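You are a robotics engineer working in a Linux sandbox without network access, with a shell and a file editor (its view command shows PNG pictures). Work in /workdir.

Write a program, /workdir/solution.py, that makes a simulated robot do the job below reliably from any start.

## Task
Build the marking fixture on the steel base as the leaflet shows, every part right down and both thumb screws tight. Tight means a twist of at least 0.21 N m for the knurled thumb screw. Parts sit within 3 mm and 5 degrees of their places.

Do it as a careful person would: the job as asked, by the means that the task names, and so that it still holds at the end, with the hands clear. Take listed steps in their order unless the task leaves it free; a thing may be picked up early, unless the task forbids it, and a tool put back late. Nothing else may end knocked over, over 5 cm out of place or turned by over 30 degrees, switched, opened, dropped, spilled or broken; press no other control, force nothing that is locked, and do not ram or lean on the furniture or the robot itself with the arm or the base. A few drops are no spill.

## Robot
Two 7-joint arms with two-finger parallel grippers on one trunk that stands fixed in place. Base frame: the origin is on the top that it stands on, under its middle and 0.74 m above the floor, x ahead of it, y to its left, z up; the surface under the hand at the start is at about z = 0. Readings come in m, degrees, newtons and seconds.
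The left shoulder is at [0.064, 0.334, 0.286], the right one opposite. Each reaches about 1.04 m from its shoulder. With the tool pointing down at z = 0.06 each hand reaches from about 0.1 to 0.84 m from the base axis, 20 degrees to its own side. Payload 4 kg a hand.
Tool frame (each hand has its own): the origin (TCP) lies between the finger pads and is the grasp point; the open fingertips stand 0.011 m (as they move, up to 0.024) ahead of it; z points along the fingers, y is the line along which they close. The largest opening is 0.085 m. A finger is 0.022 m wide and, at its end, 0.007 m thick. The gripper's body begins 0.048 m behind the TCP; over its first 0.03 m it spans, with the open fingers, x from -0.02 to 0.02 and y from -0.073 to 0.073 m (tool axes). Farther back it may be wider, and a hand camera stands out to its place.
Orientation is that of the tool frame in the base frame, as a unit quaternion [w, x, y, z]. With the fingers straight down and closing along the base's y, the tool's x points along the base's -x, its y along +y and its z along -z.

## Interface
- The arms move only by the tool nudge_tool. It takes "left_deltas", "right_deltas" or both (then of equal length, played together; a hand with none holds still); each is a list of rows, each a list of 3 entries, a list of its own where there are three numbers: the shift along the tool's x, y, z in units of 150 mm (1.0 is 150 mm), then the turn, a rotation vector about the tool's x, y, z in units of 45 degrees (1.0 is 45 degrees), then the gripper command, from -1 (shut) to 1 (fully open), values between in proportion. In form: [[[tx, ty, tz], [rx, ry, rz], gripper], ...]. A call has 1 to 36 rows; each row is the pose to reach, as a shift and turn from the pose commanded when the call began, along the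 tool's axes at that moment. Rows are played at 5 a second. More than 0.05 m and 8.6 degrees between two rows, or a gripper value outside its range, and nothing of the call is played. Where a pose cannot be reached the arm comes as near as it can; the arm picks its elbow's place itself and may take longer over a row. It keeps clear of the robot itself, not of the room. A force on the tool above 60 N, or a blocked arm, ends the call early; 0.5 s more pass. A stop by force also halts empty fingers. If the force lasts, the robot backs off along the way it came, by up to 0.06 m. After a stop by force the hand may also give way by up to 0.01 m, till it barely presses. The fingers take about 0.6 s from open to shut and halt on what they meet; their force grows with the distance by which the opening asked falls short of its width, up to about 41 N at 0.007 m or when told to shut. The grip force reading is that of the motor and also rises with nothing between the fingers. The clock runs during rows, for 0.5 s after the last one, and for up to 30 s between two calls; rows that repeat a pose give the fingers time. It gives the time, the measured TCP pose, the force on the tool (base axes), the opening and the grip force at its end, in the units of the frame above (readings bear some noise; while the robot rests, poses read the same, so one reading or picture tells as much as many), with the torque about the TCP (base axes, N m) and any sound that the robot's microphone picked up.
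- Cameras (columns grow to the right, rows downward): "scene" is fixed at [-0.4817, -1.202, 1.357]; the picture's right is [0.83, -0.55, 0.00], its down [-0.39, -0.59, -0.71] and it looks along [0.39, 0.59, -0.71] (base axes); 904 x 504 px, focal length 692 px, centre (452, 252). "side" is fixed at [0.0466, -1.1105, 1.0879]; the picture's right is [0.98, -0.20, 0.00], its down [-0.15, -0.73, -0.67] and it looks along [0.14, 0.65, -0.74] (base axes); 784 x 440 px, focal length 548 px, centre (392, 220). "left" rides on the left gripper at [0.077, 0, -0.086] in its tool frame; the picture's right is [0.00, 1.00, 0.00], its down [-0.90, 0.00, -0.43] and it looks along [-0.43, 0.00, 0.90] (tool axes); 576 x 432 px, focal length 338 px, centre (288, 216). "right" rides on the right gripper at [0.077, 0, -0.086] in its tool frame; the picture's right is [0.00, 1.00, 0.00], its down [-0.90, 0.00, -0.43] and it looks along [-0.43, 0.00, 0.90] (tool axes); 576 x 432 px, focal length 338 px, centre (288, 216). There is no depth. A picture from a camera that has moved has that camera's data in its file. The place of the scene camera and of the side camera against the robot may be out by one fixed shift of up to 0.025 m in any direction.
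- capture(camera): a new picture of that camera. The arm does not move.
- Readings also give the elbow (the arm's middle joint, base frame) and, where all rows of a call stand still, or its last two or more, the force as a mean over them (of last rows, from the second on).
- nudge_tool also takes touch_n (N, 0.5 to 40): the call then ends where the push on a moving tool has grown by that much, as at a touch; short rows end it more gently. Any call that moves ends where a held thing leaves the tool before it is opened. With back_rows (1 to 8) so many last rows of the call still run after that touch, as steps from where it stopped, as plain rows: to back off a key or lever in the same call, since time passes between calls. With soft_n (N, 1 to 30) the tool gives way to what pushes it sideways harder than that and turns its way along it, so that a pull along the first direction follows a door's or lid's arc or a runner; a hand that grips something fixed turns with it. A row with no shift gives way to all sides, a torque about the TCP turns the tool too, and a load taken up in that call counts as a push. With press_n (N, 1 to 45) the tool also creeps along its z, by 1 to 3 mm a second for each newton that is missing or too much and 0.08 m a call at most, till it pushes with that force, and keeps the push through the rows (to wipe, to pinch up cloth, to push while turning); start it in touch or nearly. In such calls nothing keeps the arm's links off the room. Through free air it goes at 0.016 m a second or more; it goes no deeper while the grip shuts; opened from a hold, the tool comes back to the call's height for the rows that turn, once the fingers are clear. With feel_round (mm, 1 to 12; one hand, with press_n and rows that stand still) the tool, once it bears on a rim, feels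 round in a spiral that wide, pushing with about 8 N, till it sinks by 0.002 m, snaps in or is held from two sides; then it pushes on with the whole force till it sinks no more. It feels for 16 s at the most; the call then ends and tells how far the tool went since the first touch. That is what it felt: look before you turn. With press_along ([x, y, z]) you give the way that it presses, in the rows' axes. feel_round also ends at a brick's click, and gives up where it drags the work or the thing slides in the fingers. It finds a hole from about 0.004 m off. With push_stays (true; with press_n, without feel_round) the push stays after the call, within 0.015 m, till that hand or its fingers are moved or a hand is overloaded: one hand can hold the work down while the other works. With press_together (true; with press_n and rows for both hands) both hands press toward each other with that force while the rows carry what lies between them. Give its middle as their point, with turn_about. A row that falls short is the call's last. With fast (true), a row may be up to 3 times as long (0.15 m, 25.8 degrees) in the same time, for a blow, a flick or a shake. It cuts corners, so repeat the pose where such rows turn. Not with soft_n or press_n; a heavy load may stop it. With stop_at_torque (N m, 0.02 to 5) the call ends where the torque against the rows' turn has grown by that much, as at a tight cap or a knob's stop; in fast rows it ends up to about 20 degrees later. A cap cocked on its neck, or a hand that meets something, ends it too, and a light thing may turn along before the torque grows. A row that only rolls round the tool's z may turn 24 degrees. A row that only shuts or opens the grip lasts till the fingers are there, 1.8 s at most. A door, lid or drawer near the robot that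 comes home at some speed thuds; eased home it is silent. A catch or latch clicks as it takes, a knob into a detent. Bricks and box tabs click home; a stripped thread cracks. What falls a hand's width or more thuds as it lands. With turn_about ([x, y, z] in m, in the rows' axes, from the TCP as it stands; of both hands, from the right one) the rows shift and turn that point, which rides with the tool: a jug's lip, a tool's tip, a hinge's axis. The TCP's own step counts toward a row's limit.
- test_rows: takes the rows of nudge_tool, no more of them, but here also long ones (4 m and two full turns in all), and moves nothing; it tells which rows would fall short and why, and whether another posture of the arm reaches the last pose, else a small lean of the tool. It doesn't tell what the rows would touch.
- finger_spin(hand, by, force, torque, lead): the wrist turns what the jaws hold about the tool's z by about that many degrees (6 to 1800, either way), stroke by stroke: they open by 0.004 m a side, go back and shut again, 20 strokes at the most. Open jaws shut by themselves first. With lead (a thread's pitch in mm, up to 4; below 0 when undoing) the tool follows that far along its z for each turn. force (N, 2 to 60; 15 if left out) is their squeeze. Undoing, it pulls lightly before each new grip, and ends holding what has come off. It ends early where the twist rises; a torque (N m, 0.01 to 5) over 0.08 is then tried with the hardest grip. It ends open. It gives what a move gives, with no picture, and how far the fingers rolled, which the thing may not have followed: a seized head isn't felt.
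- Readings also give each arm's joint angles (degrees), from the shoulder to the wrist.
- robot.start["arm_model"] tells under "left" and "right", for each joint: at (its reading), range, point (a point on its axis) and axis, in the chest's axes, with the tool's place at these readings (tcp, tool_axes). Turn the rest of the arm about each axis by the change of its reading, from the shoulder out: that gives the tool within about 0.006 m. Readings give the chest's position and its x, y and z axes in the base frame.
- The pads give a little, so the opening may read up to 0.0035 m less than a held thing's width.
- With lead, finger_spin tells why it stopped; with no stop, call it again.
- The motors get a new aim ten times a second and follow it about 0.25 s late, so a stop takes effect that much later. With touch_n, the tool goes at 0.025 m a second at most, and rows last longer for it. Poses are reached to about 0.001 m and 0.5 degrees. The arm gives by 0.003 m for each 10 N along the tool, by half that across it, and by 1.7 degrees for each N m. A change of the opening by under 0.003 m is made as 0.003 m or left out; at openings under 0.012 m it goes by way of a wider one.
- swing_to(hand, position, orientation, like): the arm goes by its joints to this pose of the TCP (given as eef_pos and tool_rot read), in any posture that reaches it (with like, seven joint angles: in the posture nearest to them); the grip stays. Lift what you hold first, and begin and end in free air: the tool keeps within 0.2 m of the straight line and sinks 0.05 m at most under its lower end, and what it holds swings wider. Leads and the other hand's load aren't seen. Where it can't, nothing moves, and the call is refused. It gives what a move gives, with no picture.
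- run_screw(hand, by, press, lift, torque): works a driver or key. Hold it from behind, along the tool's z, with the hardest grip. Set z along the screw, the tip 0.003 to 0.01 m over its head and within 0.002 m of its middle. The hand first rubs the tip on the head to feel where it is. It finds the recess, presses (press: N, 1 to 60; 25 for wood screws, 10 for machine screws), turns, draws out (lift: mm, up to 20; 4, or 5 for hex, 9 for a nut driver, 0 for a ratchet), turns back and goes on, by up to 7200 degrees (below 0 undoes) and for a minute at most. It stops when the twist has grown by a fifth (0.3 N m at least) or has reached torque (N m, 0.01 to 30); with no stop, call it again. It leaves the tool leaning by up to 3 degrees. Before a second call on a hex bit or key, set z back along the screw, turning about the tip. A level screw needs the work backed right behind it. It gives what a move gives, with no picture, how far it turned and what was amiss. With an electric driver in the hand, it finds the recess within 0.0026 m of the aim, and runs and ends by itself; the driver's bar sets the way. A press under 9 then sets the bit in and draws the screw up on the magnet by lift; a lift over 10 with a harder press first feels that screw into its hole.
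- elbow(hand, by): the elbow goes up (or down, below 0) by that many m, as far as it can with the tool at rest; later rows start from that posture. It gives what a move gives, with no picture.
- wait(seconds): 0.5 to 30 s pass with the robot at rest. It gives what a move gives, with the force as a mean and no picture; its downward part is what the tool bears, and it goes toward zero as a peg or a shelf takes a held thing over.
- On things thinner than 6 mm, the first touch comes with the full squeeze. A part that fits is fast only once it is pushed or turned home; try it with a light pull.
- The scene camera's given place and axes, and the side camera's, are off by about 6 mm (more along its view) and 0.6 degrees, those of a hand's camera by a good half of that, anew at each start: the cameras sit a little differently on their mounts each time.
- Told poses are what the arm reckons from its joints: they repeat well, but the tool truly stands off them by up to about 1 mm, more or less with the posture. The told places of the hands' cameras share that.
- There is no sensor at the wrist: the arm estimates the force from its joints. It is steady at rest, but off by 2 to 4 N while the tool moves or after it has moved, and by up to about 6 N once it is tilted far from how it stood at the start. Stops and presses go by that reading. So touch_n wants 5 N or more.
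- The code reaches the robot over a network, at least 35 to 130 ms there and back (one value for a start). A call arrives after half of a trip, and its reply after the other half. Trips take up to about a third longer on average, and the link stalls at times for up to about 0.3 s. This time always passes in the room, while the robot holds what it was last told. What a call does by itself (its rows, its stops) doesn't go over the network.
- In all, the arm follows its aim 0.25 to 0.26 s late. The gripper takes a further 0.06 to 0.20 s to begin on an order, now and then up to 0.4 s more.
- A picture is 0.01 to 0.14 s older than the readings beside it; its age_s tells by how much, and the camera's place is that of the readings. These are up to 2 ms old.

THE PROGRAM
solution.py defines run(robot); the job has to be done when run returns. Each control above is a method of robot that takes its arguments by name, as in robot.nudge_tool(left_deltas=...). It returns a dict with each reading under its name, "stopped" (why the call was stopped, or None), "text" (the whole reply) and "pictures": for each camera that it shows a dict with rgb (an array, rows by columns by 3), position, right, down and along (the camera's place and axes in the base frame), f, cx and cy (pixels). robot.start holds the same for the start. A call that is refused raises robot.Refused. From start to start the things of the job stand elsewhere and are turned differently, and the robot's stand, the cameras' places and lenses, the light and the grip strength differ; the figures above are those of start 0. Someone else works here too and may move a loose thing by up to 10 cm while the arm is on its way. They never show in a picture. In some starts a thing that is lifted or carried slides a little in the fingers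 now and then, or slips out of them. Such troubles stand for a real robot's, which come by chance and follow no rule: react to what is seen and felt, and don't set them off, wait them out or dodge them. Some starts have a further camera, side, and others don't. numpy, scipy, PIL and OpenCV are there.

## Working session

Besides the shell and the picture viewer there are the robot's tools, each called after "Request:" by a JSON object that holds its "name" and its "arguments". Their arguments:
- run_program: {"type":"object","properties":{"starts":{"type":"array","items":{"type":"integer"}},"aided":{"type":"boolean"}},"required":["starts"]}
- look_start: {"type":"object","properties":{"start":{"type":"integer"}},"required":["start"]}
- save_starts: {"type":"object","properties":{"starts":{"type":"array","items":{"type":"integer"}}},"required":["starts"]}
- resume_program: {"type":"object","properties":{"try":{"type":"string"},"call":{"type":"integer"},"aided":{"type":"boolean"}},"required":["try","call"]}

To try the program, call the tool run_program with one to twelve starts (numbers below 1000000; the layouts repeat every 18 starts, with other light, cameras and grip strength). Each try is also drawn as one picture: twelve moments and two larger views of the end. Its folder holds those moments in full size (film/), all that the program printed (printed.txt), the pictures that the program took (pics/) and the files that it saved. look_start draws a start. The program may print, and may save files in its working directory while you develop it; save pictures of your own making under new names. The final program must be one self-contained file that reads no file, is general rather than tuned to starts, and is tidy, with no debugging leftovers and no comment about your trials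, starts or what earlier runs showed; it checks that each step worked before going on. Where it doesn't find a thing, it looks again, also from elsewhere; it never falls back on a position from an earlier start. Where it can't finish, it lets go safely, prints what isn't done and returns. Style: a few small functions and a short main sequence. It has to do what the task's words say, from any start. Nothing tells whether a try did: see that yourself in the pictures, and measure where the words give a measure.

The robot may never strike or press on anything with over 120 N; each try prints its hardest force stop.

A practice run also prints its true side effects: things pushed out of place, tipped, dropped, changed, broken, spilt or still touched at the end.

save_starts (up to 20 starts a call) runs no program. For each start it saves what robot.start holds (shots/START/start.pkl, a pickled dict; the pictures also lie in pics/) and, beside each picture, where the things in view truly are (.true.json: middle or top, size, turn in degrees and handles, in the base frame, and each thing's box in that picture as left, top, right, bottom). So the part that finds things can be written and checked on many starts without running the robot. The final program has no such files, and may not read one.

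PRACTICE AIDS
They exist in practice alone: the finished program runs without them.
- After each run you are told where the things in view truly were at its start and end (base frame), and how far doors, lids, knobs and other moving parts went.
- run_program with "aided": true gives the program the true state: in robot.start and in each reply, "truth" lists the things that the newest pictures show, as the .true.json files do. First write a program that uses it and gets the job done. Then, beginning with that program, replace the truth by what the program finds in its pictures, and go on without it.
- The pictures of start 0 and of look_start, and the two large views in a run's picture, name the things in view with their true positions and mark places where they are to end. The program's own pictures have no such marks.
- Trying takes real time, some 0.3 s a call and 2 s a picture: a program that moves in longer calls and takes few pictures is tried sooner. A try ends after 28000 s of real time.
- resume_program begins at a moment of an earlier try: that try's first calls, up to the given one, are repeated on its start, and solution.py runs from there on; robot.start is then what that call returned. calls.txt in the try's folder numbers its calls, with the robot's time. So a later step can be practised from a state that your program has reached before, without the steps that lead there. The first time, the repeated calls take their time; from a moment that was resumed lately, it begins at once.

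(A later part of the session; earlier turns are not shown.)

```bash
cd /workdir && cat src/f_grips.py src/g_skills.py src/y_log.py
```

```text
# ---------------------------------------------------------------- choosing a grip

SPARE, BACK = 0.012, 0.07
PITCHES = (0, 5, 10, 15, 22, 30, 45, 60, 75, 90, 110, 130)


@dataclass(eq=False)
class Grip:
    """A way to hold a part: its width between the fingers, its pose in the tool's frame, and how slight the hold is."""
    kind: Kind
    width: float
    held: np.ndarray
    cost: float = 0.0

    def tool(self, frame):
        return frame @ inverse(self.held)

    def balls(self):
        """The shut hand and the part in it."""
        outline = edges(self.kind.solid, np.ones(3))[0]
        return np.vstack([hand_balls(self.width), np.pad(apply(self.held, outline[::3]), ((0, 0), (0, 1)))])


@dataclass(eq=False)
class Access:
    """How an arm gets at a part: the part's pose, and the postures over it with the open and with the loaded hand."""
    cost: float
    frame: np.ndarray
    empty: np.ndarray
    loaded: np.ndarray


@dataclass(eq=False)
class Move:
    cost: float = np.inf
    arm: Arm = None
    grip: Grip = None
    pick: Access = None
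    place: Access = None


@functools.cache
def grips(kind):
    """The ways to hold this kind."""
    found = {}
    for (width, low, high, heading), pitch, way, beyond in itertools.product(kind.holds, PITCHES, (1, -1), (-3, 0, 4, 9, 14)):
        faces, hand = np.arange(low + 0.5, high)[:, None] * MM * UP, hand_balls(width * MM)
        for height, aside in itertools.product(range(low, high, 2 + (high - low) // 15), (0, 14, -14) if kind is PLATE else (0,)):
            tips = shift(z=height * MM) @ DOWN @ turn(y=way * pitch) @ shift(z=beyond * MM)
            x, _, z = apply(inverse(tips), faces).T / MM
            contact = np.clip(np.min([11 - abs(x), -z, 37 + z], 0) / 3, 0, 1).sum()
            tool = turn(z=heading) @ shift(x=aside * MM) @ tips @ shift(z=-fingertip(width * MM))
            if contact > 5 and clearance(hand[hand[:, 3] > 0], tool, kind.solid) > 0:
                cost = 8 / contact + abs(beyond - 7) / 200 + abs(aside) / 25
                found[tuple((tool / MM).round().flat)] = Grip(kind, width * MM, inverse(tool), cost)
    return list(found.values())


def lofted(tools, balls):
    """These tool poses, raised till the balls are above all that stands loose on the bench."""
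    raised = tools.copy()
    raised[..., 2, 3] += np.maximum(LOFT - (apply(tools, balls[:, :3])[..., 2] - balls[:, 3]).min(-1), 0)
    return raised


def lean_costs(grip, frames):
    """For each pose of the part: how far the hand leans."""
    leans = np.degrees(np.arccos(np.clip(-grip.tool(frames)[:, 2, 2], -1, 1)))
    return np.where(leans < 80, leans / 200 + (leans / 100) ** 2, np.inf)


def hand_costs(grip, frames, room):
    """For each pose of the part: how far the hand leans, and how near it comes to other things there and on its way."""
    tools, shut, wide = grip.tool(frames), hand_balls(grip.width), hand_balls(grip.width + SPARE)
    for balls in (shut, wide):
        balls[:, 3] += 0.05 * np.maximum(-balls[:, 2], 0)
    leans, gaps = lean_costs(grip, frames), np.zeros(len(tools))
    fits = np.nonzero(leans < np.inf)[0]
    for balls, solid in ((shut, TOP), (shut, room), (wide, room)):
        fits = fits[clearance(balls, tools[fits], solid) > 1.5 * MM] if len(fits) else fits
    if len(fits):
        coming = [shift(z=up) @ tools[fits] @ shift(z=-back) for back, up in ((0.008, 0), (0.025, 0), (0.045, 0), (BACK, 0), (BACK, 0.03))]
        going = [shift(z=up) @ tools[fits] for up in (0.008, 0.03, 0.06, 0.1)]
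        gaps[fits] = np.minimum(clearance(wide, np.array(coming), room).min(0), clearance(shut, np.array(going), room).min(0))
    return np.where(gaps > 2 * MM, leans + np.maximum(1 - gaps / 0.009, 0) ** 2, np.inf)


def access(arm, grip, frames, costs, room):
    """The arm's best way to get at the part in one of these poses, or None."""
    tried = np.argsort(costs + CHANCE.uniform(0, 0.05, len(costs)))[:min(30, np.isfinite(costs).sum())]
    which, angles = arm.postures(grip.tool(frames[tried]))
    if not len(which):
        return None
    frames, costs, wide = frames[tried[which]], costs[tried[which]], hand_balls(grip.width + SPARE)
    tools = grip.tool(frames)
    hovers = tools @ shift(z=-BACK)
    ends = [arm.solve(goals, angles, 8) for goals in (lofted(hovers, wide), lofted(tools, grip.balls()), hovers)]
    postures = [angles] + [posture for posture, _ in ends]
    gap = np.min([arm.gaps(posture, room, wide[wide[:, 3] > 0.015]) for posture in postures], (0, 1))
    slack = np.min([arm.slack(posture) for posture in postures], 0)
    costs = (costs + np.maximum(1 - gap / 0.05, 0) ** 2 + np.maximum(1 - slack / 12, 0) ** 2 + (angles[:, 2] / 200) ** 2
             + np.maximum(-arm.sign * tools[:, 1, 3], 0) + CHANCE.uniform(0, 0.05, len(which)))
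    costs[(gap < 0.012) | (slack < 3) | ~np.all([reached for _, reached in ends], 0)] = np.inf
    best = costs.argmin()
    return Access(costs[best], frames[best], ends[0][0][best], ends[1][0][best]) if costs[best] < np.inf else None


def likenesses(kind, frame):
    """All poses that are the same to the part as this one."""
    if len(kind.turns) > 2 and 3 < tilt(frame) < 177:
        frame = frame @ turn(z=np.degrees(np.arctan2(frame[2, 1], frame[2, 0])))
    return frame @ np.array(kind.turns)


def plan_move(bench, part, starts, goals):
    """The best way to take the part from one of these poses to one of those."""
    room, best = bench.room(part), Move()
    rooms = {arm: room + bench.other(arm).solid(PARKED) for arm in bench.arms}
    ends = [np.concatenate([likenesses(part.kind, frame) for frame in frames]) for frames in (starts, goals)]
    least = {grip: grip.cost + sum(lean_costs(grip, frames).min() for frames in ends) for grip in grips(part.kind)}
    for grip in sorted(least, key=least.get):
        bound, costs = least[grip] + 0.2, []
        for frames in ends:
            if bound < best.cost:
                costs.append(hand_costs(grip, frames, room + ARM_FEET))
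                bound += costs[-1].min() - lean_costs(grip, frames).min()
        for arm in bench.arms if bound < best.cost else []:
            pick = access(arm, grip, ends[0], costs[0], rooms[arm])
            place = pick and access(arm, grip, ends[1], costs[1], rooms[arm])
            if place and grip.cost + pick.cost + place.cost < best.cost:
                best = Move(grip.cost + pick.cost + place.cost, arm, grip, pick, place)
    return best


def free_poses(bench, part):
    """Poses in which the part can rest in the open, to be taken again from there."""
    places = grid(bench.middle[:2] + (0.15, 0), (0.2, 0.54), 0.02)
    space = (bench.scene(part, least=-np.inf) + bench.unseen).distance(places + 5 * MM * UP)
    reach = np.minimum(*(length(places - arm.pivots[0] * (1, 1, 0)) for arm in bench.arms))
    merits = np.minimum(space, 0.12) - 0.5 * np.maximum(abs(reach - 0.42) - 0.1, 0) - 0.05 * length(places - part.middle())
    return [pose(places[merits.argmax()]) @ stance for stance in leanings(part.kind, part.kind.resting, 45)]


def choose_move(bench, part, seat):
    """The move that takes the part to its seat or, where that is awkward, to a handier pose first; and which it is."""
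    direct = plan_move(bench, part, [part.frame], [seat])
    if direct.cost > 2.4 and part.kind.resting:
        poses = free_poses(bench, part)
        onward = plan_move(bench, part, poses, [seat])
        if onward.cost < direct.cost - 0.5:
            for goals in ([onward.pick.frame], poses):
                aside = plan_move(bench, part, [part.frame], goals)
                if aside.cost < direct.cost - 0.5:
                    return aside, False
    if direct.arm is None:
        raise Trouble(f"there is no room to take the {part.kind.name}")
    return direct, True
# ---------------------------------------------------------------- the work

def holds(arm, grip):
    return abs(arm.width - grip.width) < min(4 * MM, 0.6 * grip.width)


def check_hold(arm, grip):
    if not holds(arm, grip):
        raise Trouble(f"the {grip.kind.name} is not in the hand")


def go_over(bench, arm, posture, load=None):
    bench.park(bench.other(arm))
    if not bench.go(arm, posture[None], load):
        raise Trouble(f"the {arm.side} arm finds no clear way")


def edge_in(arm, goal):
    """Takes the tool the last stretch to the goal, slowly, and stops at a touch."""
    arm.line(goal, 5 * MM, touch_n=10)
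    if length(arm.tool[:3, 3] - goal[:3, 3]) > 3 * MM:
        raise Trouble("something is in the hand's way")


def withdraw(arm, grip):
    """Opens the hand and takes it back from where it worked."""
    arm.grip(grip.width + SPARE)
    if arm.tool[2, 3] < LOFT + 0.02:
        arm.line(arm.tool @ shift(z=-BACK), 0.02)


def rise(arm, balls):
    arm.line(lofted(arm.tool, balls), 0.02)


def reach_for(bench, part, arm, grip, way):
    """Brings the open hand around the part, after a last look at it."""
    arm.grip(grip.width + SPARE)
    go_over(bench, arm, way.empty)
    arm.line(grip.tool(way.frame) @ shift(z=-BACK))
    seen = Thing(part.kind, way.frame)
    support = fit(seen, [bench.view(arm)], bench.scene(part), (3, 3, 0.5, 0.5, 0.5, 2))
    print("  hover", round(support, 2), ((seen.frame - way.frame)[:3, 3] / MM).round(1))  # DEV
    if support < 0.3:
        raise Trouble(f"the {part.kind.name} is not where it was")
    part.frame = seen.frame
    edge_in(arm, grip.tool(part.frame))


def regauge(bench, arm, grip):
    """The grip as the hand's camera shows it now, for the part may have slid in the fingers."""
    view = bench.view(arm)
    seen = Thing(grip.kind, arm.tool @ grip.held)
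    support = fit(seen, [view], Solid(), (3, 0.3, 3, 0.3, 3, 0.3), arm.tool, 4 * MM)
    e = inverse(arm.tool @ grip.held) @ seen.frame  # DEV
    print("  held", round(support, 2), (e[:3, 3] / MM).round(1), rotvec(e).round(1))  # DEV
    return Grip(grip.kind, grip.width, inverse(arm.tool) @ seen.frame) if support > 0.4 else grip


def press_down(arm, force, **options):
    """Presses the held part straight down."""
    return arm.play([arm.tool] * 2, press_n=force, press_along=(arm.tool[:3, :3].T @ -UP).tolist(), **options)


def set_in(bench, arm, grip, goal, depth):
    """Lowers the held part to the goal, feeling for the hole of this depth where it lands on the rim."""
    for width in (4, 6, 8):
        arm.line(shift(z=depth + 0.015) @ grip.tool(goal), 0.02)
        check_hold(arm, grip)
        grip = regauge(bench, arm, grip)
        arm.line(shift(z=depth + 0.006) @ grip.tool(goal), 0.01)
        for options in ({"feel_round": width}, {}):
            r = press_down(arm, 10, **options)
            check_hold(arm, grip)
            print("  press", options, (((arm.tool @ grip.held) - goal)[:3, 3] / MM).round(1), arm.force, (r["stopped"] or "")[-90:-44])  # DEV
            if (arm.tool @ grip.held)[2, 3] - goal[2, 3] < min(0.45 * depth, 5 * MM):
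                return
    raise Trouble(f"the {grip.kind.name} does not go in")


def set_down(arm, grip, goal):
    """Lowers the held part till it bears on what is under it."""
    arm.line(shift(z=0.01) @ grip.tool(goal), 0.02)
    arm.line(shift(z=-2 * MM) @ grip.tool(goal), 2 * MM, touch_n=8)


def is_seated(bench, part, seat, views):
    seen = Thing(part.kind, seat)
    support = fit(seen, views, bench.scene(part), (1.5, 1.5, 4, 1, 1, 1), reach=4 * MM)
    print("  seated", round(support, 2), ((seen.frame - seat)[:3, 3] / MM).round(1))  # DEV
    return support > 0.45 and abs(seen.frame[2, 3] - seat[2, 3]) < 4 * MM


def carry(bench, arm, grip, way, goal, depth):
    """Lifts the held part and takes it to the goal: into a hole of this depth, or else onto the bench."""
    rise(arm, grip.balls())
    check_hold(arm, grip)
    go_over(bench, arm, way.loaded, grip)
    check_hold(arm, grip)
    if depth:
        set_in(bench, arm, grip, goal, depth)
    else:
        set_down(arm, grip, goal)


def transfer(bench, part, move, depth):
    """Takes the part where the move says, or else back, and gives a last view of it."""
    arm, grip = move.arm, move.grip
    goal = bench.bases[arm] @ inverse(bench.things[0].frame) @ move.place.frame
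    try:
        reach_for(bench, part, arm, grip, move.pick)
        arm.grip(0)
        check_hold(arm, grip)
        bench.things.remove(part)
        try:
            carry(bench, arm, grip, move.place, goal, depth)
            part.frame = goal
        except Trouble as trouble:
            print(f"{part.kind.name}: {trouble}")
            if holds(arm, grip):
                carry(bench, arm, grip, move.pick, part.frame, 0)
            else:
                print("  LOST at", (arm.tool @ grip.held)[:3, 3].round(3), "from", part.frame[:3, 3].round(3), "to", goal[:3, 3].round(3), arm.width)  # DEV
                part.frame, part.rating = pose(arm.tool[:3, 3] * (1, 1, 0)), 0
        finally:
            bench.things.append(part)
    finally:
        withdraw(arm, grip)
        view = bench.view(arm)
        rise(arm, hand_balls(arm.width))
    return goal, view


def mount(bench, step):
    """Finds a part for the step and seats it."""
    for attempt in range(8):
        try:
            part = bench.locate(step.kind, attempt // 3)
            move, direct = choose_move(bench, part, step.seat(bench.things[0].frame))
            goal, view = transfer(bench, part, move, step.depth * MM if direct else 0)
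            if direct and is_seated(bench, part, goal, [view]):
                part.frame, part.rating, part.mounted = goal, 1, True
                return part
            if part.rating == 0:
                views = bench.close_up(part)
                bench.update(views)
        except Lost:
            raise
        except Trouble as trouble:
            print(f"{step.kind.name}: {trouble}")
    raise Trouble(f"the {step.kind.name} could not be seated")


def tighten(bench, screw):
    """Spins the thumb screw down till it is tight."""
    grip = Grip(SCREW, 0.028, inverse(shift(z=0.027) @ DOWN @ shift(z=-fingertip(0.028))))
    frames, room = likenesses(SCREW, screw.frame), bench.room(screw)
    costs = hand_costs(grip, frames, room + ARM_FEET)
    ways = {arm: access(arm, grip, frames, costs, room + bench.other(arm).solid(PARKED)) for arm in bench.arms}
    arm = min(ways, key=lambda arm: ways[arm].cost if ways[arm] else np.inf)
    print("  spin", arm.side, costs.round(1))  # DEV
    try:
        reach_for(bench, screw, arm, grip, ways[arm])
        for _ in range(4):
            reply = arm.read(bench.robot.finger_spin(hand=arm.side, by=1000, force=15, torque=0.3, lead=1.0))
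            print("  spun", arm.angles[6], (arm.tool[:3, 3] / MM).round(1), arm.force, [l for l in reply["text"].split("\n") if "rolled" in l or "stop" in l])  # DEV
            if reply["stopped"]:
                break
    finally:
        withdraw(arm, grip)
        rise(arm, hand_balls(arm.width))
    screw.frame = shift(z=-6 * MM) @ screw.frame


def run(robot):
    bench = Bench(robot)
    try:
        bench.survey()
        for step in STEPS:
            part = mount(bench, step)
            if step.kind is SCREW:
                tighten(bench, part)
        print("The fixture is built.")
    except Trouble as trouble:
        print(f"Not finished: {trouble}")
    for arm in bench.arms:
        bench.park(arm)


# ---- dev logging
import pickle, time
np.set_printoptions(precision=3, suppress=True, linewidth=200)
import builtins
_TR = open('trace.txt', 'w')
def print(*a): builtins.print(*a, file=_TR, flush=True)
_FAILS = []
_LOG, _T0, _STATE = [], time.process_time(), {}
def _centre(t):
    s = t.kind.solid; lo = (s.frames[:, 2, 3] - s.halves[:, 2]).min(); hi = (s.frames[:, 2, 3] + s.halves[:, 2]).max()
    return (t.frame @ [0, 0, (lo + hi) / 2, 1])[:3]
def _things(b): return [(t.kind.name, t.frame, t.rating, t.mounted) for t in b.things]
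_read = Arm.read
def read(self, reply):
    _STATE['t'] = reply.get('time_s', 0)
    if reply.get('stopped') and 'sank' not in reply['stopped']: print('   STOP', reply['stopped'][:130])
    snd = [l for l in reply.get('text', '').split('\n') if 'sound' in l or 'heard' in l or 'thud' in l]
    if snd: print('   SOUND', snd)
    return _read(self, reply)
Arm.read = read
def view(self, arm):
    import inspect
    arm.read(self.robot.wait(seconds=0.5)); r = self.robot.capture(camera=arm.side); pic = r["pictures"][arm.side]
    balls = np.vstack([each.balls() for each in self.arms])
    if r.get('truth'): _STATE['truth'] = r['truth']
    _LOG.append(dict(tag=[f.function for f in inspect.stack()[1:4]], side=arm.side, tool=arm.tool, angles=arm.angles, width=arm.width, t=_STATE['t'], other=self.other(arm).angles,
        pic={k: v for k, v in pic.items() if k != 'rgb'}, balls=balls.astype('f4'), truth=r.get('truth'), things=_things(self), mount=arm.mount_error, base=self.bases.get(arm), rests={k.name: (v.frames, v.halves) for k, v in self.rests.items()}, extra=dict(_STATE.get('extra', {}))))
    return View(pic, arm, balls)
Bench.view = view
def _dump(): pickle.dump(_LOG, open('log.pkl', 'wb'))
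def _err(t):
    tr = [x for x in _STATE.get('truth', []) if 'centre' in x and x['name'].split()[-1][:4] in t.kind.name + ' ' and 'rest' not in x['name']]
    if not tr: return ''
    x = min(tr, key=lambda x: length(_centre(t) - x['centre']))
    return f"err {((_centre(t) - x['centre']) / MM).round(1)} true tilt {x.get('tilt')} yaw {x.get('yaw')}"
def _desc(t): return f"{t.kind.name} {(_centre(t) / MM).round()} t{tilt(t.frame):.0f} h{np.degrees(np.arctan2(t.frame[1, 0], t.frame[0, 0])):.0f} r{t.rating:.2f}"
def _stamp(): return f"[t{_STATE['t']:.0f} v{len(_LOG)} cpu{time.process_time() - _T0:.0f}]"
_update = Bench.update
def update(self, views):
    before = {t: t.rating for t in self.things}; _update(self, views)
    new = [_desc(t) for t in self.things if t not in before]; doubt = [_desc(t) for t in before if t.rating < SURE and t.rating != before[t]]
    print(' update', _stamp(), len(views), 'new', new, 'doubt', doubt)
Bench.update = update
_cal = Bench.calibrate
def calibrate(self, arm, base):
    r = _cal(self, arm, base); print(' cal', _stamp(), arm.side, r, (base.frame[:3, 3] / MM).round(1), (arm.mount_error * 1000).round(1)); return r
Bench.calibrate = calibrate
_choose = choose_move
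def choose_move(bench, part, seat):
    print(' part', _desc(part), _err(part)); m, d = _choose(bench, part, seat); g = m.grip; _STATE['extra'] = dict(kind=part.kind.name, held=g.held, width=g.width, pick=m.pick.frame, place=m.place.frame)
    print(' move', _stamp(), 'direct' if d else 'ASIDE', f"C{m.cost:.2f} {m.arm.side} g{g.cost:.2f} c{m.pick.cost:.2f}/{m.place.cost:.2f} lean{180 - tilt(g.tool(m.pick.frame)):.0f}/{180 - tilt(g.tool(m.place.frame)):.0f}"); return m, d
_mount = mount
def mount(bench, step):
    print('STEP', step.kind.name, step.place, _stamp())
    if len(_FAILS) > 2: raise Trouble('enough')
    try: p = _mount(bench, step); print(' done', _err(p)); return p
    except Trouble as e:
        print('FAILED', e); _FAILS.append(step.kind.name)
        if step.kind in (DOWEL, PLATE, SCREW): raise
    finally: _dump()
_run = run
def run(robot):
    try: _run(robot)
    finally: _dump(); print('END', _stamp()); builtins.print('END', _stamp(), _FAILS)
```

Request:
{"name": "run_program", "arguments": {"starts": [0,1,2,3,4,5,6,7,8,9,10,11], "aided": true}}

```text
start 0: the program crashed; ended at 751 s after 241 calls; force stops 0; side effects: none; picture: runs/018_start0/film.png
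truly, at the start (base frame, m): blue nest plate middle [0.277, 0.09, 0.017], turned 0.0 degrees; dowel pin middle [0.377, -0.485, 0.015], turned 65.0 degrees; grooved post middle [0.326, -0.48, 0.046], turned -97.0 degrees; dowel pin middle [0.411, -0.445, 0.015], turned 156.0 degrees; grooved post middle [0.319, -0.54, 0.046], turned 83.0 degrees; round spigot middle [0.525, 0.17, 0.011], turned 135.0 degrees; brass stop pin middle [0.233, 0.045, 0.016], turned 46.0 degrees; round spigot middle [0.025, 0.191, 0.011], turned 48.0 degrees; brass stop pin middle [0.396, 0.002, 0.019], turned -173.0 degrees; round spigot middle [0.226, 0.387, 0.011], turned 27.0 degrees; orange beam shield middle [0.272, -0.391, 0.049], turned -90.0 degrees; knurled thumb screw middle [0.445, -0.578, 0.014], turned -154.0 degrees; knurled thumb screw middle [0.223, -0.646, 0.014], turned 79.0 degrees; plate rest middle [0.277, 0.09, 0.006], turned -90.0 degrees; fixture leaflet middle [0.598, -0.145, 0.133], turned -90.0 degrees; shield rest middle [0.272, -0.391, 0.01], turned -90.0 degrees
truly, at the end (base frame, m): blue nest plate middle [0.164, -0.154, 0.023], turned -90.0 degrees; dowel pin middle [0.15, -0.263, 0.018], turned 124.0 degrees; grooved post middle [0.326, -0.48, 0.046], turned -97.0 degrees; dowel pin middle [0.15, -0.047, 0.018], turned -12.0 degrees; grooved post middle [0.319, -0.54, 0.046], turned 83.0 degrees; round spigot middle [0.525, 0.17, 0.011], turned 135.0 degrees; brass stop pin middle [0.233, 0.036, 0.007], turned 0.0 degrees; round spigot middle [0.025, 0.191, 0.011], turned 48.0 degrees; brass stop pin middle [0.396, 0.002, 0.019], turned -173.0 degrees; round spigot middle [0.226, 0.387, 0.011], turned 27.0 degrees; brass stop pin middle [0.057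, 0.067, 0.019], turned 24.0 degrees; orange beam shield middle [0.272, -0.391, 0.049], turned -90.0 degrees; knurled thumb screw middle [0.164, -0.29, 0.038], turned -1.0 degrees; knurled thumb screw middle [0.164, -0.02, 0.032], turned 67.0 degrees; shield rest middle [0.272, -0.391, 0.01], turned -90.0 degrees; screw block middle [0.243, -0.501, 0.008], turned -97.0 degrees
END [t751 v53 cpu109] []
Traceback (most recent call last):
  File "solution.py", line 1257, in run
    try: _run(robot)
         ~~~~^^^^^^^
  File "solution.py", line 1186, in run
    tighten(bench, part)
    ~~~~~~~^^^^^^^^^^^^^
  File "solution.py", line 1167, in tighten
    reach_for(bench, screw, arm, grip, ways[arm])
    ~~~~~~~~~^^^^^^^^^^^^^^^^^^^^^^^^^^^^^^^^^^^^
  File "solution.py", line 1043, in reach_for
    go_over(bench, arm, way.empty)
                        ^^^^^^^^^
AttributeError: 'NoneType' object has no attribute 'empty'

start 1: the program ran to its end; ended at 1383 s after 479 calls; force stops 0; side effects: none; picture: runs/018_start1/film.png
truly, at the start (base frame, m): blue nest plate middle [0.387, 0.286, 0.017], turned -7.0 degrees; dowel pin middle [0.371, 0.003, 0.015], turned -62.0 degrees; grooved post middle [0.457, -0.28, 0.046], turned -90.0 degrees; dowel pin middle [0.212, -0.336, 0.015], turned 106.0 degrees; grooved post middle [0.457, -0.34, 0.046], turned 90.0 degrees; round spigot middle [0.647, 0.35, 0.011], turned -97.0 degrees; brass stop pin middle [0.424, 0.116, 0.019], turned 39.0 degrees; round spigot middle [0.345, 0.566, 0.011], turned -120.0 degrees; brass stop pin middle [0.461, 0.08, 0.019], turned 128.0 degrees; round spigot middle [0.192, 0.41, 0.011], turned -142.0 degrees; brass stop pin middle [0.43, 0.359, 0.019], turned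 -79.0 degrees; orange beam shield middle [0.291, -0.186, 0.049], turned -88.0 degrees; knurled thumb screw middle [0.534, -0.357, 0.014], turned -155.0 degrees; knurled thumb screw middle [0.281, -0.44, 0.014], turned 145.0 degrees; shield rest middle [0.291, -0.186, 0.01], turned -88.0 degrees; fixture leaflet middle [0.624, -0.02, 0.133], turned -83.0 degrees
truly, at the end (base frame, m): blue nest plate middle [0.264, 0.044, 0.023], turned -90.0 degrees; dowel pin middle [0.25, -0.063, 0.018], turned 58.0 degrees; grooved post middle [0.456, -0.28, 0.046], turned -90.0 degrees; dowel pin middle [0.25, 0.153, 0.018], turned -4.0 degrees; grooved post middle [0.456, -0.34, 0.046], turned 90.0 degrees; round spigot middle [0.647, 0.35, 0.011], turned -97.0 degrees; brass stop pin middle [0.424, 0.116, 0.019], turned 39.0 degrees; round spigot middle [0.345, 0.566, 0.011], turned -120.0 degrees; brass stop pin middle [0.461, 0.08, 0.019], turned 128.0 degrees; round spigot middle [0.192, 0.41, 0.011], turned -142.0 degrees; brass stop pin middle [0.43, 0.359, 0.019], turned -79.0 degrees; orange beam shield middle [0.291, -0.186, 0.049], turned -88.0 degrees; knurled thumb screw middle [0.716, -0.185, 0.013], turned -6.0 degrees; knurled thumb screw middle [0.264, 0.18, 0.032], turned -98.0 degrees
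truly, parts that move: brown mailer left inner wall turns from 90 (shut) to 0 (open) degrees: 0 at the start, 0 to 0 on the way, 0 at the end; brown mailer left lid wing turns from 90 (shut) to 0 (open) degrees: 0 at the start, 0 to 0 on the way, 0 at the end
END [t1383 v124 cpu257] ['thumb screw']

start 2: the program ran to its end; ended at 1686 s after 553 calls; force stops 0; side effects: none; picture: runs/018_start2/film.png
truly, at the start (base frame, m): blue nest plate middle [0.355, 0.194, 0.017], turned 1.0 degrees; dowel pin middle [0.158, -0.426, 0.015], turned -147.0 degrees; grooved post middle [0.447, -0.38, 0.046], turned -88.0 degrees; dowel pin middle [0.564, -0.376, 0.015], turned 50.0 degrees; grooved post middle [0.45, -0.439, 0.046], turned 92.0 degrees; round spigot middle [0.433, 0.485, 0.011], turned -94.0 degrees; brass stop pin middle [0.565, 0.336, 0.019], turned -91.0 degrees; round spigot middle [0.105, 0.179, 0.011], turned 86.0 degrees; brass stop pin middle [0.491, 0.133, 0.019], turned -96.0 degrees; round spigot middle [0.192, 0.44, 0.011], turned 61.0 degrees; brass stop pin middle [0.097, 0.081, 0.019], turned -141.0 degrees; orange beam shield middle [0.359, -0.288, 0.049], turned -79.0 degrees; knurled thumb screw middle [0.244, -0.42, 0.014], turned 66.0 degrees; knurled thumb screw middle [0.264, -0.538, 0.014], turned 107.0 degrees; fixture leaflet middle [0.62, -0.118, 0.133], turned -83.0 degrees; spigot block middle [0.377, 0.328, 0.008], turned -90.0 degrees
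truly, at the end (base frame, m): blue nest plate middle [0.264, -0.054, 0.023], turned -90.0 degrees; dowel pin middle [0.25, 0.053, 0.018], turned -122.0 degrees; grooved post middle [0.337, -0.175, 0.046], turned 90.0 degrees; dowel pin middle [0.25, -0.163, 0.018], turned 175.0 degrees; grooved post middle [0.337, 0.065, 0.046], turned -90.0 degrees; round spigot middle [0.264, -0.124, 0.029], turned 133.0 degrees; brass stop pin middle [0.284, -0.153, 0.037], turned -11.0 degrees; round spigot middle [0.264, 0.015, 0.029], turned -154.0 degrees; brass stop pin middle [0.284, -0.083, 0.037], turned 113.0 degrees; round spigot middle [0.264, -0.054, 0.029], turned 76.0 degrees; brass stop pin middle [0.284, -0.013, 0.037], turned 175.0 degrees; orange beam shield middle [0.337, -0.054, 0.073], turned 180.0 degrees; knurled thumb screw middle [0.264, -0.19, 0.032], turned 75.0 degrees; knurled thumb screw middle [0.264, 0.08, 0.032], turned 67.0 degrees
END [t1686 v113 cpu166] []

start 3: the program ran to its end; ended at 2144 s after 739 calls; force stops 0; side effects: none; picture: runs/018_start3/film.png
truly, at the start (base frame, m): blue nest plate middle [0.379, 0.252, 0.017], turned 1.0 degrees; dowel pin middle [0.423, -0.116, 0.015], turned 51.0 degrees; grooved post middle [0.393, -0.375, 0.046], turned -95.0 degrees; dowel pin middle [0.417, -0.197, 0.015], turned -95.0 degrees; grooved post middle [0.388, -0.435, 0.046], turned 85.0 degrees; round spigot middle [0.183, 0.477, 0.011], turned -123.0 degrees; brass stop pin middle [0.41, 0.082, 0.019], turned -139.0 degrees; round spigot middle [0.573, 0.361, 0.011], turned 173.0 degrees; brass stop pin middle [0.12, 0.16, 0.019], turned -77.0 degrees; round spigot middle [0.309, 0.513, 0.011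], turned -95.0 degrees; brass stop pin middle [0.092, 0.41, 0.019], turned 145.0 degrees; orange beam shield middle [0.283, -0.234, 0.049], turned -108.0 degrees; knurled thumb screw middle [0.313, -0.368, 0.024], turned -95.0 degrees; knurled thumb screw middle [0.475, -0.356, 0.014], turned 68.0 degrees; fixture leaflet middle [0.622, -0.081, 0.133], turned -93.0 degrees; plate rest middle [0.379, 0.252, 0.006], turned -89.0 degrees
truly, at the end (base frame, m): blue nest plate middle [0.263, -0.004, 0.023], turned -90.0 degrees; dowel pin middle [0.25, -0.113, 0.018], turned 101.0 degrees; grooved post middle [0.337, -0.125, 0.046], turned 90.0 degrees; dowel pin middle [0.25, 0.103, 0.018], turned 169.0 degrees; grooved post middle [0.337, 0.115, 0.046], turned -90.0 degrees; round spigot middle [0.263, 0.066, 0.029], turned 120.0 degrees; brass stop pin middle [0.283, 0.037, 0.037], turned 116.0 degrees; round spigot middle [0.263, -0.004, 0.029], turned 161.0 degrees; brass stop pin middle [0.283, -0.104, 0.037], turned -35.0 degrees; round spigot middle [0.263, -0.075, 0.029], turned 6.0 degrees; brass stop pin middle [0.283, -0.033, 0.037], turned 113.0 degrees; orange beam shield middle [0.337, -0.004, 0.073], turned 0.0 degrees; knurled thumb screw middle [0.264, -0.14, 0.032], turned 107.0 degrees; knurled thumb screw middle [0.264, 0.13, 0.032], turned 52.0 degrees
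END [t2144 v173 cpu261] ['brass pin']

start 4: the program ran to its end; ended at 1391 s after 470 calls; force stops 0; side effects: none; picture: runs/018_start4/film.png
truly, at the start (base frame, m): blue nest plate middle [0.376, 0.185, 0.017], turned 1.0 degrees; dowel pin middle [0.554, -0.177, 0.015], turned 77.0 degrees; grooved post middle [0.461, -0.376, 0.046], turned -96.0 degrees; dowel pin middle [0.214, -0.415, 0.015], turned 57.0 degrees; grooved post middle [0.456, -0.436, 0.046], turned 84.0 degrees; round spigot middle [0.551, 0.375, 0.011], turned -74.0 degrees; brass stop pin middle [0.29, 0.46, 0.019], turned 88.0 degrees; round spigot middle [0.617, 0.236, 0.011], turned 90.0 degrees; brass stop pin middle [0.444, -0.146, 0.019], turned 46.0 degrees; round spigot middle [0.551, -0.054, 0.011], turned 32.0 degrees; brass stop pin middle [0.307, 0.406, 0.019], turned 168.0 degrees; orange beam shield middle [0.416, -0.274, 0.049], turned -84.0 degrees; knurled thumb screw middle [0.382, -0.368, 0.024], turned -96.0 degrees; knurled thumb screw middle [0.402, -0.522, 0.014], turned 3.0 degrees; plate rest middle [0.376, 0.185, 0.006], turned -89.0 degrees; spigot block middle [0.377, 0.327, 0.008], turned -90.0 degrees
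truly, at the end (base frame, m): blue nest plate middle [0.263, -0.055, 0.023], turned -90.0 degrees; grooved post middle [0.461, -0.376, 0.046], turned -96.0 degrees; grooved post middle [0.456, -0.436, 0.046], turned 84.0 degrees; round spigot middle [0.551, 0.375, 0.011], turned -74.0 degrees; brass stop pin middle [0.29, 0.46, 0.019], turned 88.0 degrees; round spigot middle [0.617, 0.236, 0.011], turned 90.0 degrees; brass stop pin middle [0.444, -0.146, 0.019], turned 46.0 degrees; round spigot middle [0.551, -0.054, 0.011], turned 32.0 degrees; brass stop pin middle [0.307, 0.406, 0.019], turned 168.0 degrees; orange beam shield middle [0.416, -0.274, 0.049], turned -84.0 degrees; knurled thumb screw middle [0.264, -0.19, 0.038], turned 42.0 degrees; knurled thumb screw middle [0.264, 0.08, 0.032], turned 80.0 degrees
truly, parts that move: brown mailer left inner wall turns from 90 (shut) to 0 (open) degrees: 0 at the start, 0 to 0 on the way, 0 at the end
END [t1391 v122 cpu230] ['thumb screw']

start 5: the program ran to its end; ended at 939 s after 317 calls; force stops 0; side effects: none; picture: runs/018_start5/film.png
truly, at the start (base frame, m): blue nest plate middle [0.382, 0.222, 0.017], turned -1.0 degrees; dowel pin middle [0.536, -0.257, 0.015], turned 16.0 degrees; grooved post middle [0.457, -0.33, 0.046], turned -90.0 degrees; dowel pin middle [0.151, -0.286, 0.015], turned -106.0 degrees; grooved post middle [0.457, -0.39, 0.046], turned 90.0 degrees; round spigot middle [0.12, 0.225, 0.011], turned 28.0 degrees; brass stop pin middle [0.445, 0.127, 0.019], turned 104.0 degrees; round spigot middle [0.577, 0.298, 0.011], turned -90.0 degrees; brass stop pin middle [0.338, 0.287, 0.019], turned -79.0 degrees; round spigot middle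 [0.173, 0.359, 0.011], turned 139.0 degrees; brass stop pin middle [0.481, 0.13, 0.019], turned 69.0 degrees; orange beam shield middle [0.362, -0.216, 0.049], turned -72.0 degrees; knurled thumb screw middle [0.598, -0.343, 0.014], turned 64.0 degrees; knurled thumb screw middle [0.337, -0.503, 0.014], turned 91.0 degrees; plate rest middle [0.382, 0.222, 0.006], turned -91.0 degrees; spigot block middle [0.377, 0.377, 0.008], turned -90.0 degrees
truly, at the end (base frame, m): blue nest plate middle [0.264, -0.005, 0.023], turned -90.0 degrees; dowel pin middle [0.25, -0.113, 0.018], turned 50.0 degrees; grooved post middle [0.457, -0.33, 0.046], turned -90.0 degrees; dowel pin middle [0.25, 0.103, 0.018], turned -120.0 degrees; grooved post middle [0.457, -0.39, 0.046], turned 90.0 degrees; round spigot middle [0.12, 0.225, 0.011], turned 28.0 degrees; brass stop pin middle [0.445, 0.127, 0.019], turned 104.0 degrees; round spigot middle [0.577, 0.298, 0.011], turned -90.0 degrees; brass stop pin middle [0.338, 0.287, 0.019], turned -79.0 degrees; round spigot middle [0.173, 0.359, 0.011], turned 139.0 degrees; brass stop pin middle [0.481, 0.13, 0.019], turned 69.0 degrees; orange beam shield middle [0.362, -0.216, 0.049], turned -72.0 degrees; knurled thumb screw middle [0.578, -0.269, 0.02], turned -105.0 degrees; knurled thumb screw middle [0.264, 0.13, 0.032], turned -102.0 degrees
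truly, parts that move: brown mailer left inner wall turns from 90 (shut) to 0 (open) degrees: 0 at the start, 0 to 0 on the way, 0 at the end
END [t939 v76 cpu147] ['thumb screw']

start 6: the program ran to its end; ended at 1363 s after 484 calls; force stops 0; side effects: none; picture: runs/018_start6/film.png
truly, at the start (base frame, m): blue nest plate middle [0.291, 0.2, 0.017], turned -4.0 degrees; dowel pin middle [0.171, -0.176, 0.015], turned -167.0 degrees; grooved post middle [0.457, -0.38, 0.046], turned -90.0 degrees; dowel pin middle [0.242, -0.356, 0.015], turned -89.0 degrees; grooved post middle [0.457, -0.44, 0.046], turned 90.0 degrees; round spigot middle [0.175, 0.373, 0.011], turned 52.0 degrees; brass stop pin middle [0.534, 0.079, 0.019], turned -143.0 degrees; round spigot middle [0.517, 0.38, 0.017], turned -115.0 degrees; brass stop pin middle [0.447, 0.453, 0.019], turned 107.0 degrees; round spigot middle [0.261, 0.368, 0.011], turned -60.0 degrees; brass stop pin middle [0.449, -0.041, 0.019], turned -151.0 degrees; orange beam shield middle [0.382, -0.279, 0.049], turned -91.0 degrees; knurled thumb screw middle [0.401, -0.349, 0.018], turned 89.0 degrees; knurled thumb screw middle [0.555, -0.477, 0.014], turned 85.0 degrees; fixture leaflet middle [0.636, -0.164, 0.133], turned -87.0 degrees; shield rest middle [0.382, -0.279, 0.01], turned -91.0 degrees
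truly, at the end (base frame, m): blue nest plate middle [0.264, -0.056, 0.023], turned -90.0 degrees; dowel pin middle [0.25, -0.163, 0.018], turned 101.0 degrees; grooved post middle [0.457, -0.38, 0.046], turned -90.0 degrees; dowel pin middle [0.25, 0.053, 0.018], turned 8.0 degrees; grooved post middle [0.457, -0.44, 0.046], turned 90.0 degrees; round spigot middle [0.175, 0.373, 0.011], turned 52.0 degrees; brass stop pin middle [0.534, 0.079, 0.019], turned -143.0 degrees; round spigot middle [0.517, 0.38, 0.017], turned -115.0 degrees; brass stop pin middle [0.447, 0.453, 0.019], turned 107.0 degrees; round spigot middle [0.261, 0.368, 0.011], turned -60.0 degrees; brass stop pin middle [0.449, -0.041, 0.019], turned -151.0 degrees; orange beam shield middle [0.382, -0.279, 0.049], turned -91.0 degrees; knurled thumb screw middle [0.264, -0.19, 0.038], turned -31.0 degrees; knurled thumb screw middle [0.264, 0.08, 0.032], turned 81.0 degrees
truly, parts that move: brown mailer left inner wall turns from 90 (shut) to 0 (open) degrees: 0 at the start, 0 to 0 on the way, 0 at the end
END [t1363 v124 cpu184] ['thumb screw']

start 7: the program ran to its end; ended at 2725 s after 946 calls; force stops 0; side effects: none; picture: runs/018_start7/film.png
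truly, at the start (base frame, m): blue nest plate middle [0.405, 0.07, 0.017], turned -2.0 degrees; dowel pin middle [0.454, -0.402, 0.015], turned -147.0 degrees; grooved post middle [0.385, -0.464, 0.046], turned -85.0 degrees; dowel pin middle [0.396, -0.61, 0.015], turned -48.0 degrees; grooved post middle [0.39, -0.524, 0.046], turned 95.0 degrees; round spigot middle [0.092, 0.216, 0.011], turned 136.0 degrees; brass stop pin middle [0.106, 0.01, 0.019], turned 178.0 degrees; round spigot middle [0.462, -0.102, 0.011], turned -134.0 degrees; brass stop pin middle [0.431, 0.136, 0.019], turned -65.0 degrees; round spigot middle [0.322, 0.35, 0.011], turned -20.0 degrees; brass stop pin middle [0.403, -0.047, 0.019], turned -115.0 degrees; orange beam shield middle [0.303, -0.384, 0.049], turned -96.0 degrees; knurled thumb screw middle [0.473, -0.538, 0.014], turned 50.0 degrees; knurled thumb screw middle [0.568, -0.521, 0.014], turned 20.0 degrees; plate rest middle [0.405, 0.07, 0.006], turned -92.0 degrees; screw block middle [0.307, -0.501, 0.008], turned -85.0 degrees
truly, at the end (base frame, m): blue nest plate middle [0.264, -0.154, 0.023], turned -90.0 degrees; dowel pin middle [0.25, -0.263, 0.018], turned -124.0 degrees; grooved post middle [0.337, -0.275, 0.046], turned 90.0 degrees; grooved post middle [0.337, -0.035, 0.046], turned -90.0 degrees; round spigot middle [0.263, -0.225, 0.029], turned -109.0 degrees; brass stop pin middle [0.284, -0.183, 0.037], turned -168.0 degrees; round spigot middle [0.263, -0.085, 0.029], turned 32.0 degrees; brass stop pin middle [0.62, 0.326, 0.006], turned -90.0 degrees; round spigot middle [0.263, -0.154, 0.029], turned -141.0 degrees; brass stop pin middle [0.283, -0.114, 0.037], turned 50.0 degrees; orange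 beam shield middle [0.337, -0.156, 0.073], turned 180.0 degrees; knurled thumb screw middle [0.264, -0.02, 0.032], turned 21.0 degrees; knurled thumb screw middle [0.264, -0.29, 0.032], turned 81.0 degrees
END [t2725 v197 cpu346] ['brass pin', 'brass pin']

start 8: the program did not end by itself; ended at 163 s after 72 calls; force stops 0; side effects: none; picture: runs/018_start8/film.png
truly, at the start (base frame, m): blue nest plate middle [0.406, 0.279, 0.017], turned -3.0 degrees; dowel pin middle [0.497, -0.38, 0.015], turned 180.0 degrees; grooved post middle [0.441, -0.276, 0.046], turned -89.0 degrees; dowel pin middle [0.435, -0.425, 0.015], turned -118.0 degrees; grooved post middle [0.442, -0.336, 0.046], turned 91.0 degrees; round spigot middle [0.323, 0.555, 0.011], turned -17.0 degrees; brass stop pin middle [0.224, 0.528, 0.019], turned -3.0 degrees; round spigot middle [0.164, 0.395, 0.011], turned -156.0 degrees; brass stop pin middle [0.287, 0.35, 0.019], turned 168.0 degrees; round spigot middle [0.575, 0.402, 0.011], turned 85.0 degrees; brass stop pin middle [0.516, 0.075, 0.019], turned 106.0 degrees; orange beam shield middle [0.369, -0.181, 0.049], turned -74.0 degrees; knurled thumb screw middle [0.213, -0.304, 0.014], turned -177.0 degrees; knurled thumb screw middle [0.378, -0.432, 0.014], turned 157.0 degrees; plate rest middle [0.406, 0.279, 0.006], turned -93.0 degrees; spigot block middle [0.377, 0.427, 0.008], turned -90.0 degrees
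truly, at the end (base frame, m): blue nest plate middle [0.406, 0.279, 0.017], turned -3.0 degrees; dowel pin middle [0.497, -0.38, 0.015], turned 180.0 degrees; grooved post middle [0.441, -0.276, 0.046], turned -89.0 degrees; dowel pin middle [0.435, -0.425, 0.015], turned -118.0 degrees; grooved post middle [0.442, -0.336, 0.046], turned 91.0 degrees; round spigot middle [0.323, 0.555, 0.011], turned -17.0 degrees; brass stop pin middle [0.224, 0.528, 0.019], turned -3.0 degrees; round spigot middle [0.164, 0.395, 0.011], turned -156.0 degrees; brass stop pin middle [0.287, 0.35, 0.019], turned 168.0 degrees; round spigot middle [0.575, 0.402, 0.011], turned 85.0 degrees; brass stop pin middle [0.516, 0.075, 0.019], turned 106.0 degrees; orange beam shield middle [0.369, -0.181, 0.049], turned -74.0 degrees; knurled thumb screw middle [0.213, -0.304, 0.014], turned -177.0 degrees; knurled thumb screw middle [0.378, -0.432, 0.014], turned 157.0 degrees; plate rest middle [0.406, 0.279, 0.006], turned -93.0 degrees; shield rest middle [0.369, -0.181, 0.01], turned -74.0 degrees
truly, parts that move: brown mailer left inner wall turns from 90 (shut) to 0 (open) degrees: 0 at the start, 0 to 0 on the way, 0 at the end

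start 9: the program did not end by itself; ended at 176 s after 73 calls; force stops 0; side effects: none; picture: runs/018_start9/film.png
truly, at the start (base frame, m): blue nest plate middle [0.43, 0.192, 0.017], turned 7.0 degrees; dowel pin middle [0.574, -0.35, 0.015], turned 94.0 degrees; grooved post middle [0.434, -0.417, 0.046], turned -100.0 degrees; dowel pin middle [0.467, -0.066, 0.015], turned 164.0 degrees; grooved post middle [0.424, -0.476, 0.046], turned 80.0 degrees; round spigot middle [0.176, 0.276, 0.011], turned -65.0 degrees; brass stop pin middle [0.38, 0.463, 0.019], turned -57.0 degrees; round spigot middle [0.268, 0.437, 0.011], turned -178.0 degrees; brass stop pin middle [0.52, 0.291, 0.019], turned -151.0 degrees; round spigot middle [0.521, 0.453, 0.011], turned -65.0 degrees; brass stop pin middle [0.649, 0.314, 0.019], turned -14.0 degrees; orange beam shield middle [0.293, -0.281, 0.049], turned -90.0 degrees; knurled thumb screw middle [0.356, -0.403, 0.024], turned -100.0 degrees; knurled thumb screw middle [0.319, -0.491, 0.018], turned -78.0 degrees; spigot block middle [0.377, 0.327, 0.008], turned -90.0 degrees; plate rest middle [0.43, 0.192, 0.006], turned -83.0 degrees
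truly, at the end (base frame, m): blue nest plate middle [0.43, 0.192, 0.017], turned 7.0 degrees; dowel pin middle [0.574, -0.35, 0.015], turned 94.0 degrees; grooved post middle [0.434, -0.417, 0.046], turned -100.0 degrees; dowel pin middle [0.467, -0.066, 0.015], turned 164.0 degrees; grooved post middle [0.424, -0.476, 0.046], turned 80.0 degrees; round spigot middle [0.176, 0.276, 0.011], turned -65.0 degrees; brass stop pin middle [0.38, 0.463, 0.019], turned -57.0 degrees; round spigot middle [0.268, 0.437, 0.011], turned -178.0 degrees; brass stop pin middle [0.52, 0.291, 0.019], turned -151.0 degrees; round spigot middle [0.521, 0.453, 0.011], turned -65.0 degrees; brass stop pin middle [0.649, 0.314, 0.019], turned -14.0 degrees; orange beam shield middle [0.293, -0.281, 0.049], turned -90.0 degrees; knurled thumb screw middle [0.356, -0.403, 0.024], turned -100.0 degrees; knurled thumb screw middle [0.319, -0.491, 0.018], turned -78.0 degrees; shield rest middle [0.293, -0.281, 0.01], turned -90.0 degrees; plate rest middle [0.43, 0.192, 0.006], turned -83.0 degrees

start 10: the program ran to its end; ended at 1845 s after 586 calls; force stops 0; side effects: none; picture: runs/018_start10/film.png
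truly, at the start (base frame, m): blue nest plate middle [0.36, 0.195, 0.017], turned 0.0 degrees; dowel pin middle [0.273, -0.348, 0.015], turned -20.0 degrees; grooved post middle [0.377, -0.415, 0.046], turned -75.0 degrees; dowel pin middle [0.183, -0.191, 0.015], turned 7.0 degrees; grooved post middle [0.392, -0.473, 0.046], turned 105.0 degrees; round spigot middle [0.366, 0.399, 0.013], turned 163.0 degrees; brass stop pin middle [0.376, 0.11, 0.019], turned 155.0 degrees; round spigot middle [0.091, 0.227, 0.011], turned 127.0 degrees; brass stop pin middle [0.462, -0.07, 0.019], turned -73.0 degrees; round spigot middle [0.519, 0.085, 0.011], turned -19.0 degrees; brass stop pin middle [0.488, -0.035, 0.019], turned -69.0 degrees; orange beam shield middle [0.382, -0.267, 0.049], turned -79.0 degrees; knurled thumb screw middle [0.557, -0.358, 0.014], turned -101.0 degrees; knurled thumb screw middle [0.487, -0.431, 0.014], turned 132.0 degrees; shield rest middle [0.382, -0.267, 0.01], turned -79.0 degrees; plate rest middle [0.36, 0.195, 0.006], turned -90.0 degrees
truly, at the end (base frame, m): blue nest plate middle [0.264, -0.055, 0.023], turned -90.0 degrees; dowel pin middle [0.25, 0.053, 0.018], turned 101.0 degrees; grooved post middle [0.337, -0.175, 0.046], turned 90.0 degrees; dowel pin middle [0.25, -0.163, 0.018], turned 61.0 degrees; grooved post middle [0.337, 0.065, 0.046], turned -90.0 degrees; round spigot middle [0.264, -0.125, 0.029], turned -136.0 degrees; brass stop pin middle [0.284, -0.154, 0.037], turned 35.0 degrees; round spigot middle [0.265, -0.055, 0.029], turned 38.0 degrees; brass stop pin middle [0.285, -0.014, 0.037], turned -58.0 degrees; round spigot middle [0.264, 0.015, 0.029], turned 137.0 degrees; brass stop pin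 middle [0.284, -0.084, 0.037], turned 80.0 degrees; orange beam shield middle [0.337, -0.054, 0.073], turned 0.0 degrees; knurled thumb screw middle [0.264, -0.19, 0.032], turned 99.0 degrees; knurled thumb screw middle [0.264, 0.08, 0.032], turned -113.0 degrees
END [t1845 v125 cpu201] []

start 11: the program ran to its end; ended at 1616 s after 558 calls; force stops 0; side effects: none; picture: runs/018_start11/film.png
truly, at the start (base frame, m): blue nest plate middle [0.338, 0.167, 0.017], turned 2.0 degrees; dowel pin middle [0.142, -0.341, 0.015], turned -116.0 degrees; grooved post middle [0.404, -0.479, 0.046], turned -109.0 degrees; dowel pin middle [0.431, -0.251, 0.015], turned 126.0 degrees; grooved post middle [0.384, -0.536, 0.046], turned 71.0 degrees; round spigot middle [0.04, 0.199, 0.011], turned -144.0 degrees; brass stop pin middle [0.102, 0.26, 0.019], turned -59.0 degrees; round spigot middle [0.561, 0.252, 0.011], turned -158.0 degrees; brass stop pin middle [0.362, 0.349, 0.019], turned 167.0 degrees; round spigot middle [0.375, 0.03, 0.011], turned -168.0 degrees; brass stop pin middle [0.35, 0.407, 0.019], turned -114.0 degrees; orange beam shield middle [0.301, -0.333, 0.049], turned -92.0 degrees; knurled thumb screw middle [0.471, -0.336, 0.014], turned 167.0 degrees; knurled thumb screw middle [0.486, -0.469, 0.014], turned 170.0 degrees; fixture leaflet middle [0.618, -0.157, 0.133], turned -92.0 degrees; plate rest middle [0.338, 0.167, 0.006], turned -88.0 degrees
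truly, at the end (base frame, m): blue nest plate middle [0.214, -0.105, 0.023], turned -90.0 degrees; dowel pin middle [0.2, 0.003, 0.018], turned -75.0 degrees; grooved post middle [0.404, -0.479, 0.046], turned -109.0 degrees; dowel pin middle [0.2, -0.213, 0.018], turned -9.0 degrees; grooved post middle [0.384, -0.536, 0.046], turned 71.0 degrees; round spigot middle [0.04, 0.199, 0.011], turned -144.0 degrees; brass stop pin middle [0.102, 0.26, 0.019], turned -59.0 degrees; round spigot middle [0.561, 0.252, 0.011], turned -158.0 degrees; brass stop pin middle [0.362, 0.349, 0.019], turned 167.0 degrees; round spigot middle [0.375, 0.03, 0.011], turned -168.0 degrees; brass stop pin middle [0.35, 0.407, 0.019], turned -114.0 degrees; orange beam shield middle [0.301, -0.333, 0.049], turned -92.0 degrees; knurled thumb screw middle [0.215, 0.029, 0.072], turned -125.0 degrees; knurled thumb screw middle [0.214, 0.03, 0.032], turned 38.0 degrees
END [t1616 v141 cpu233] ['thumb screw']
```

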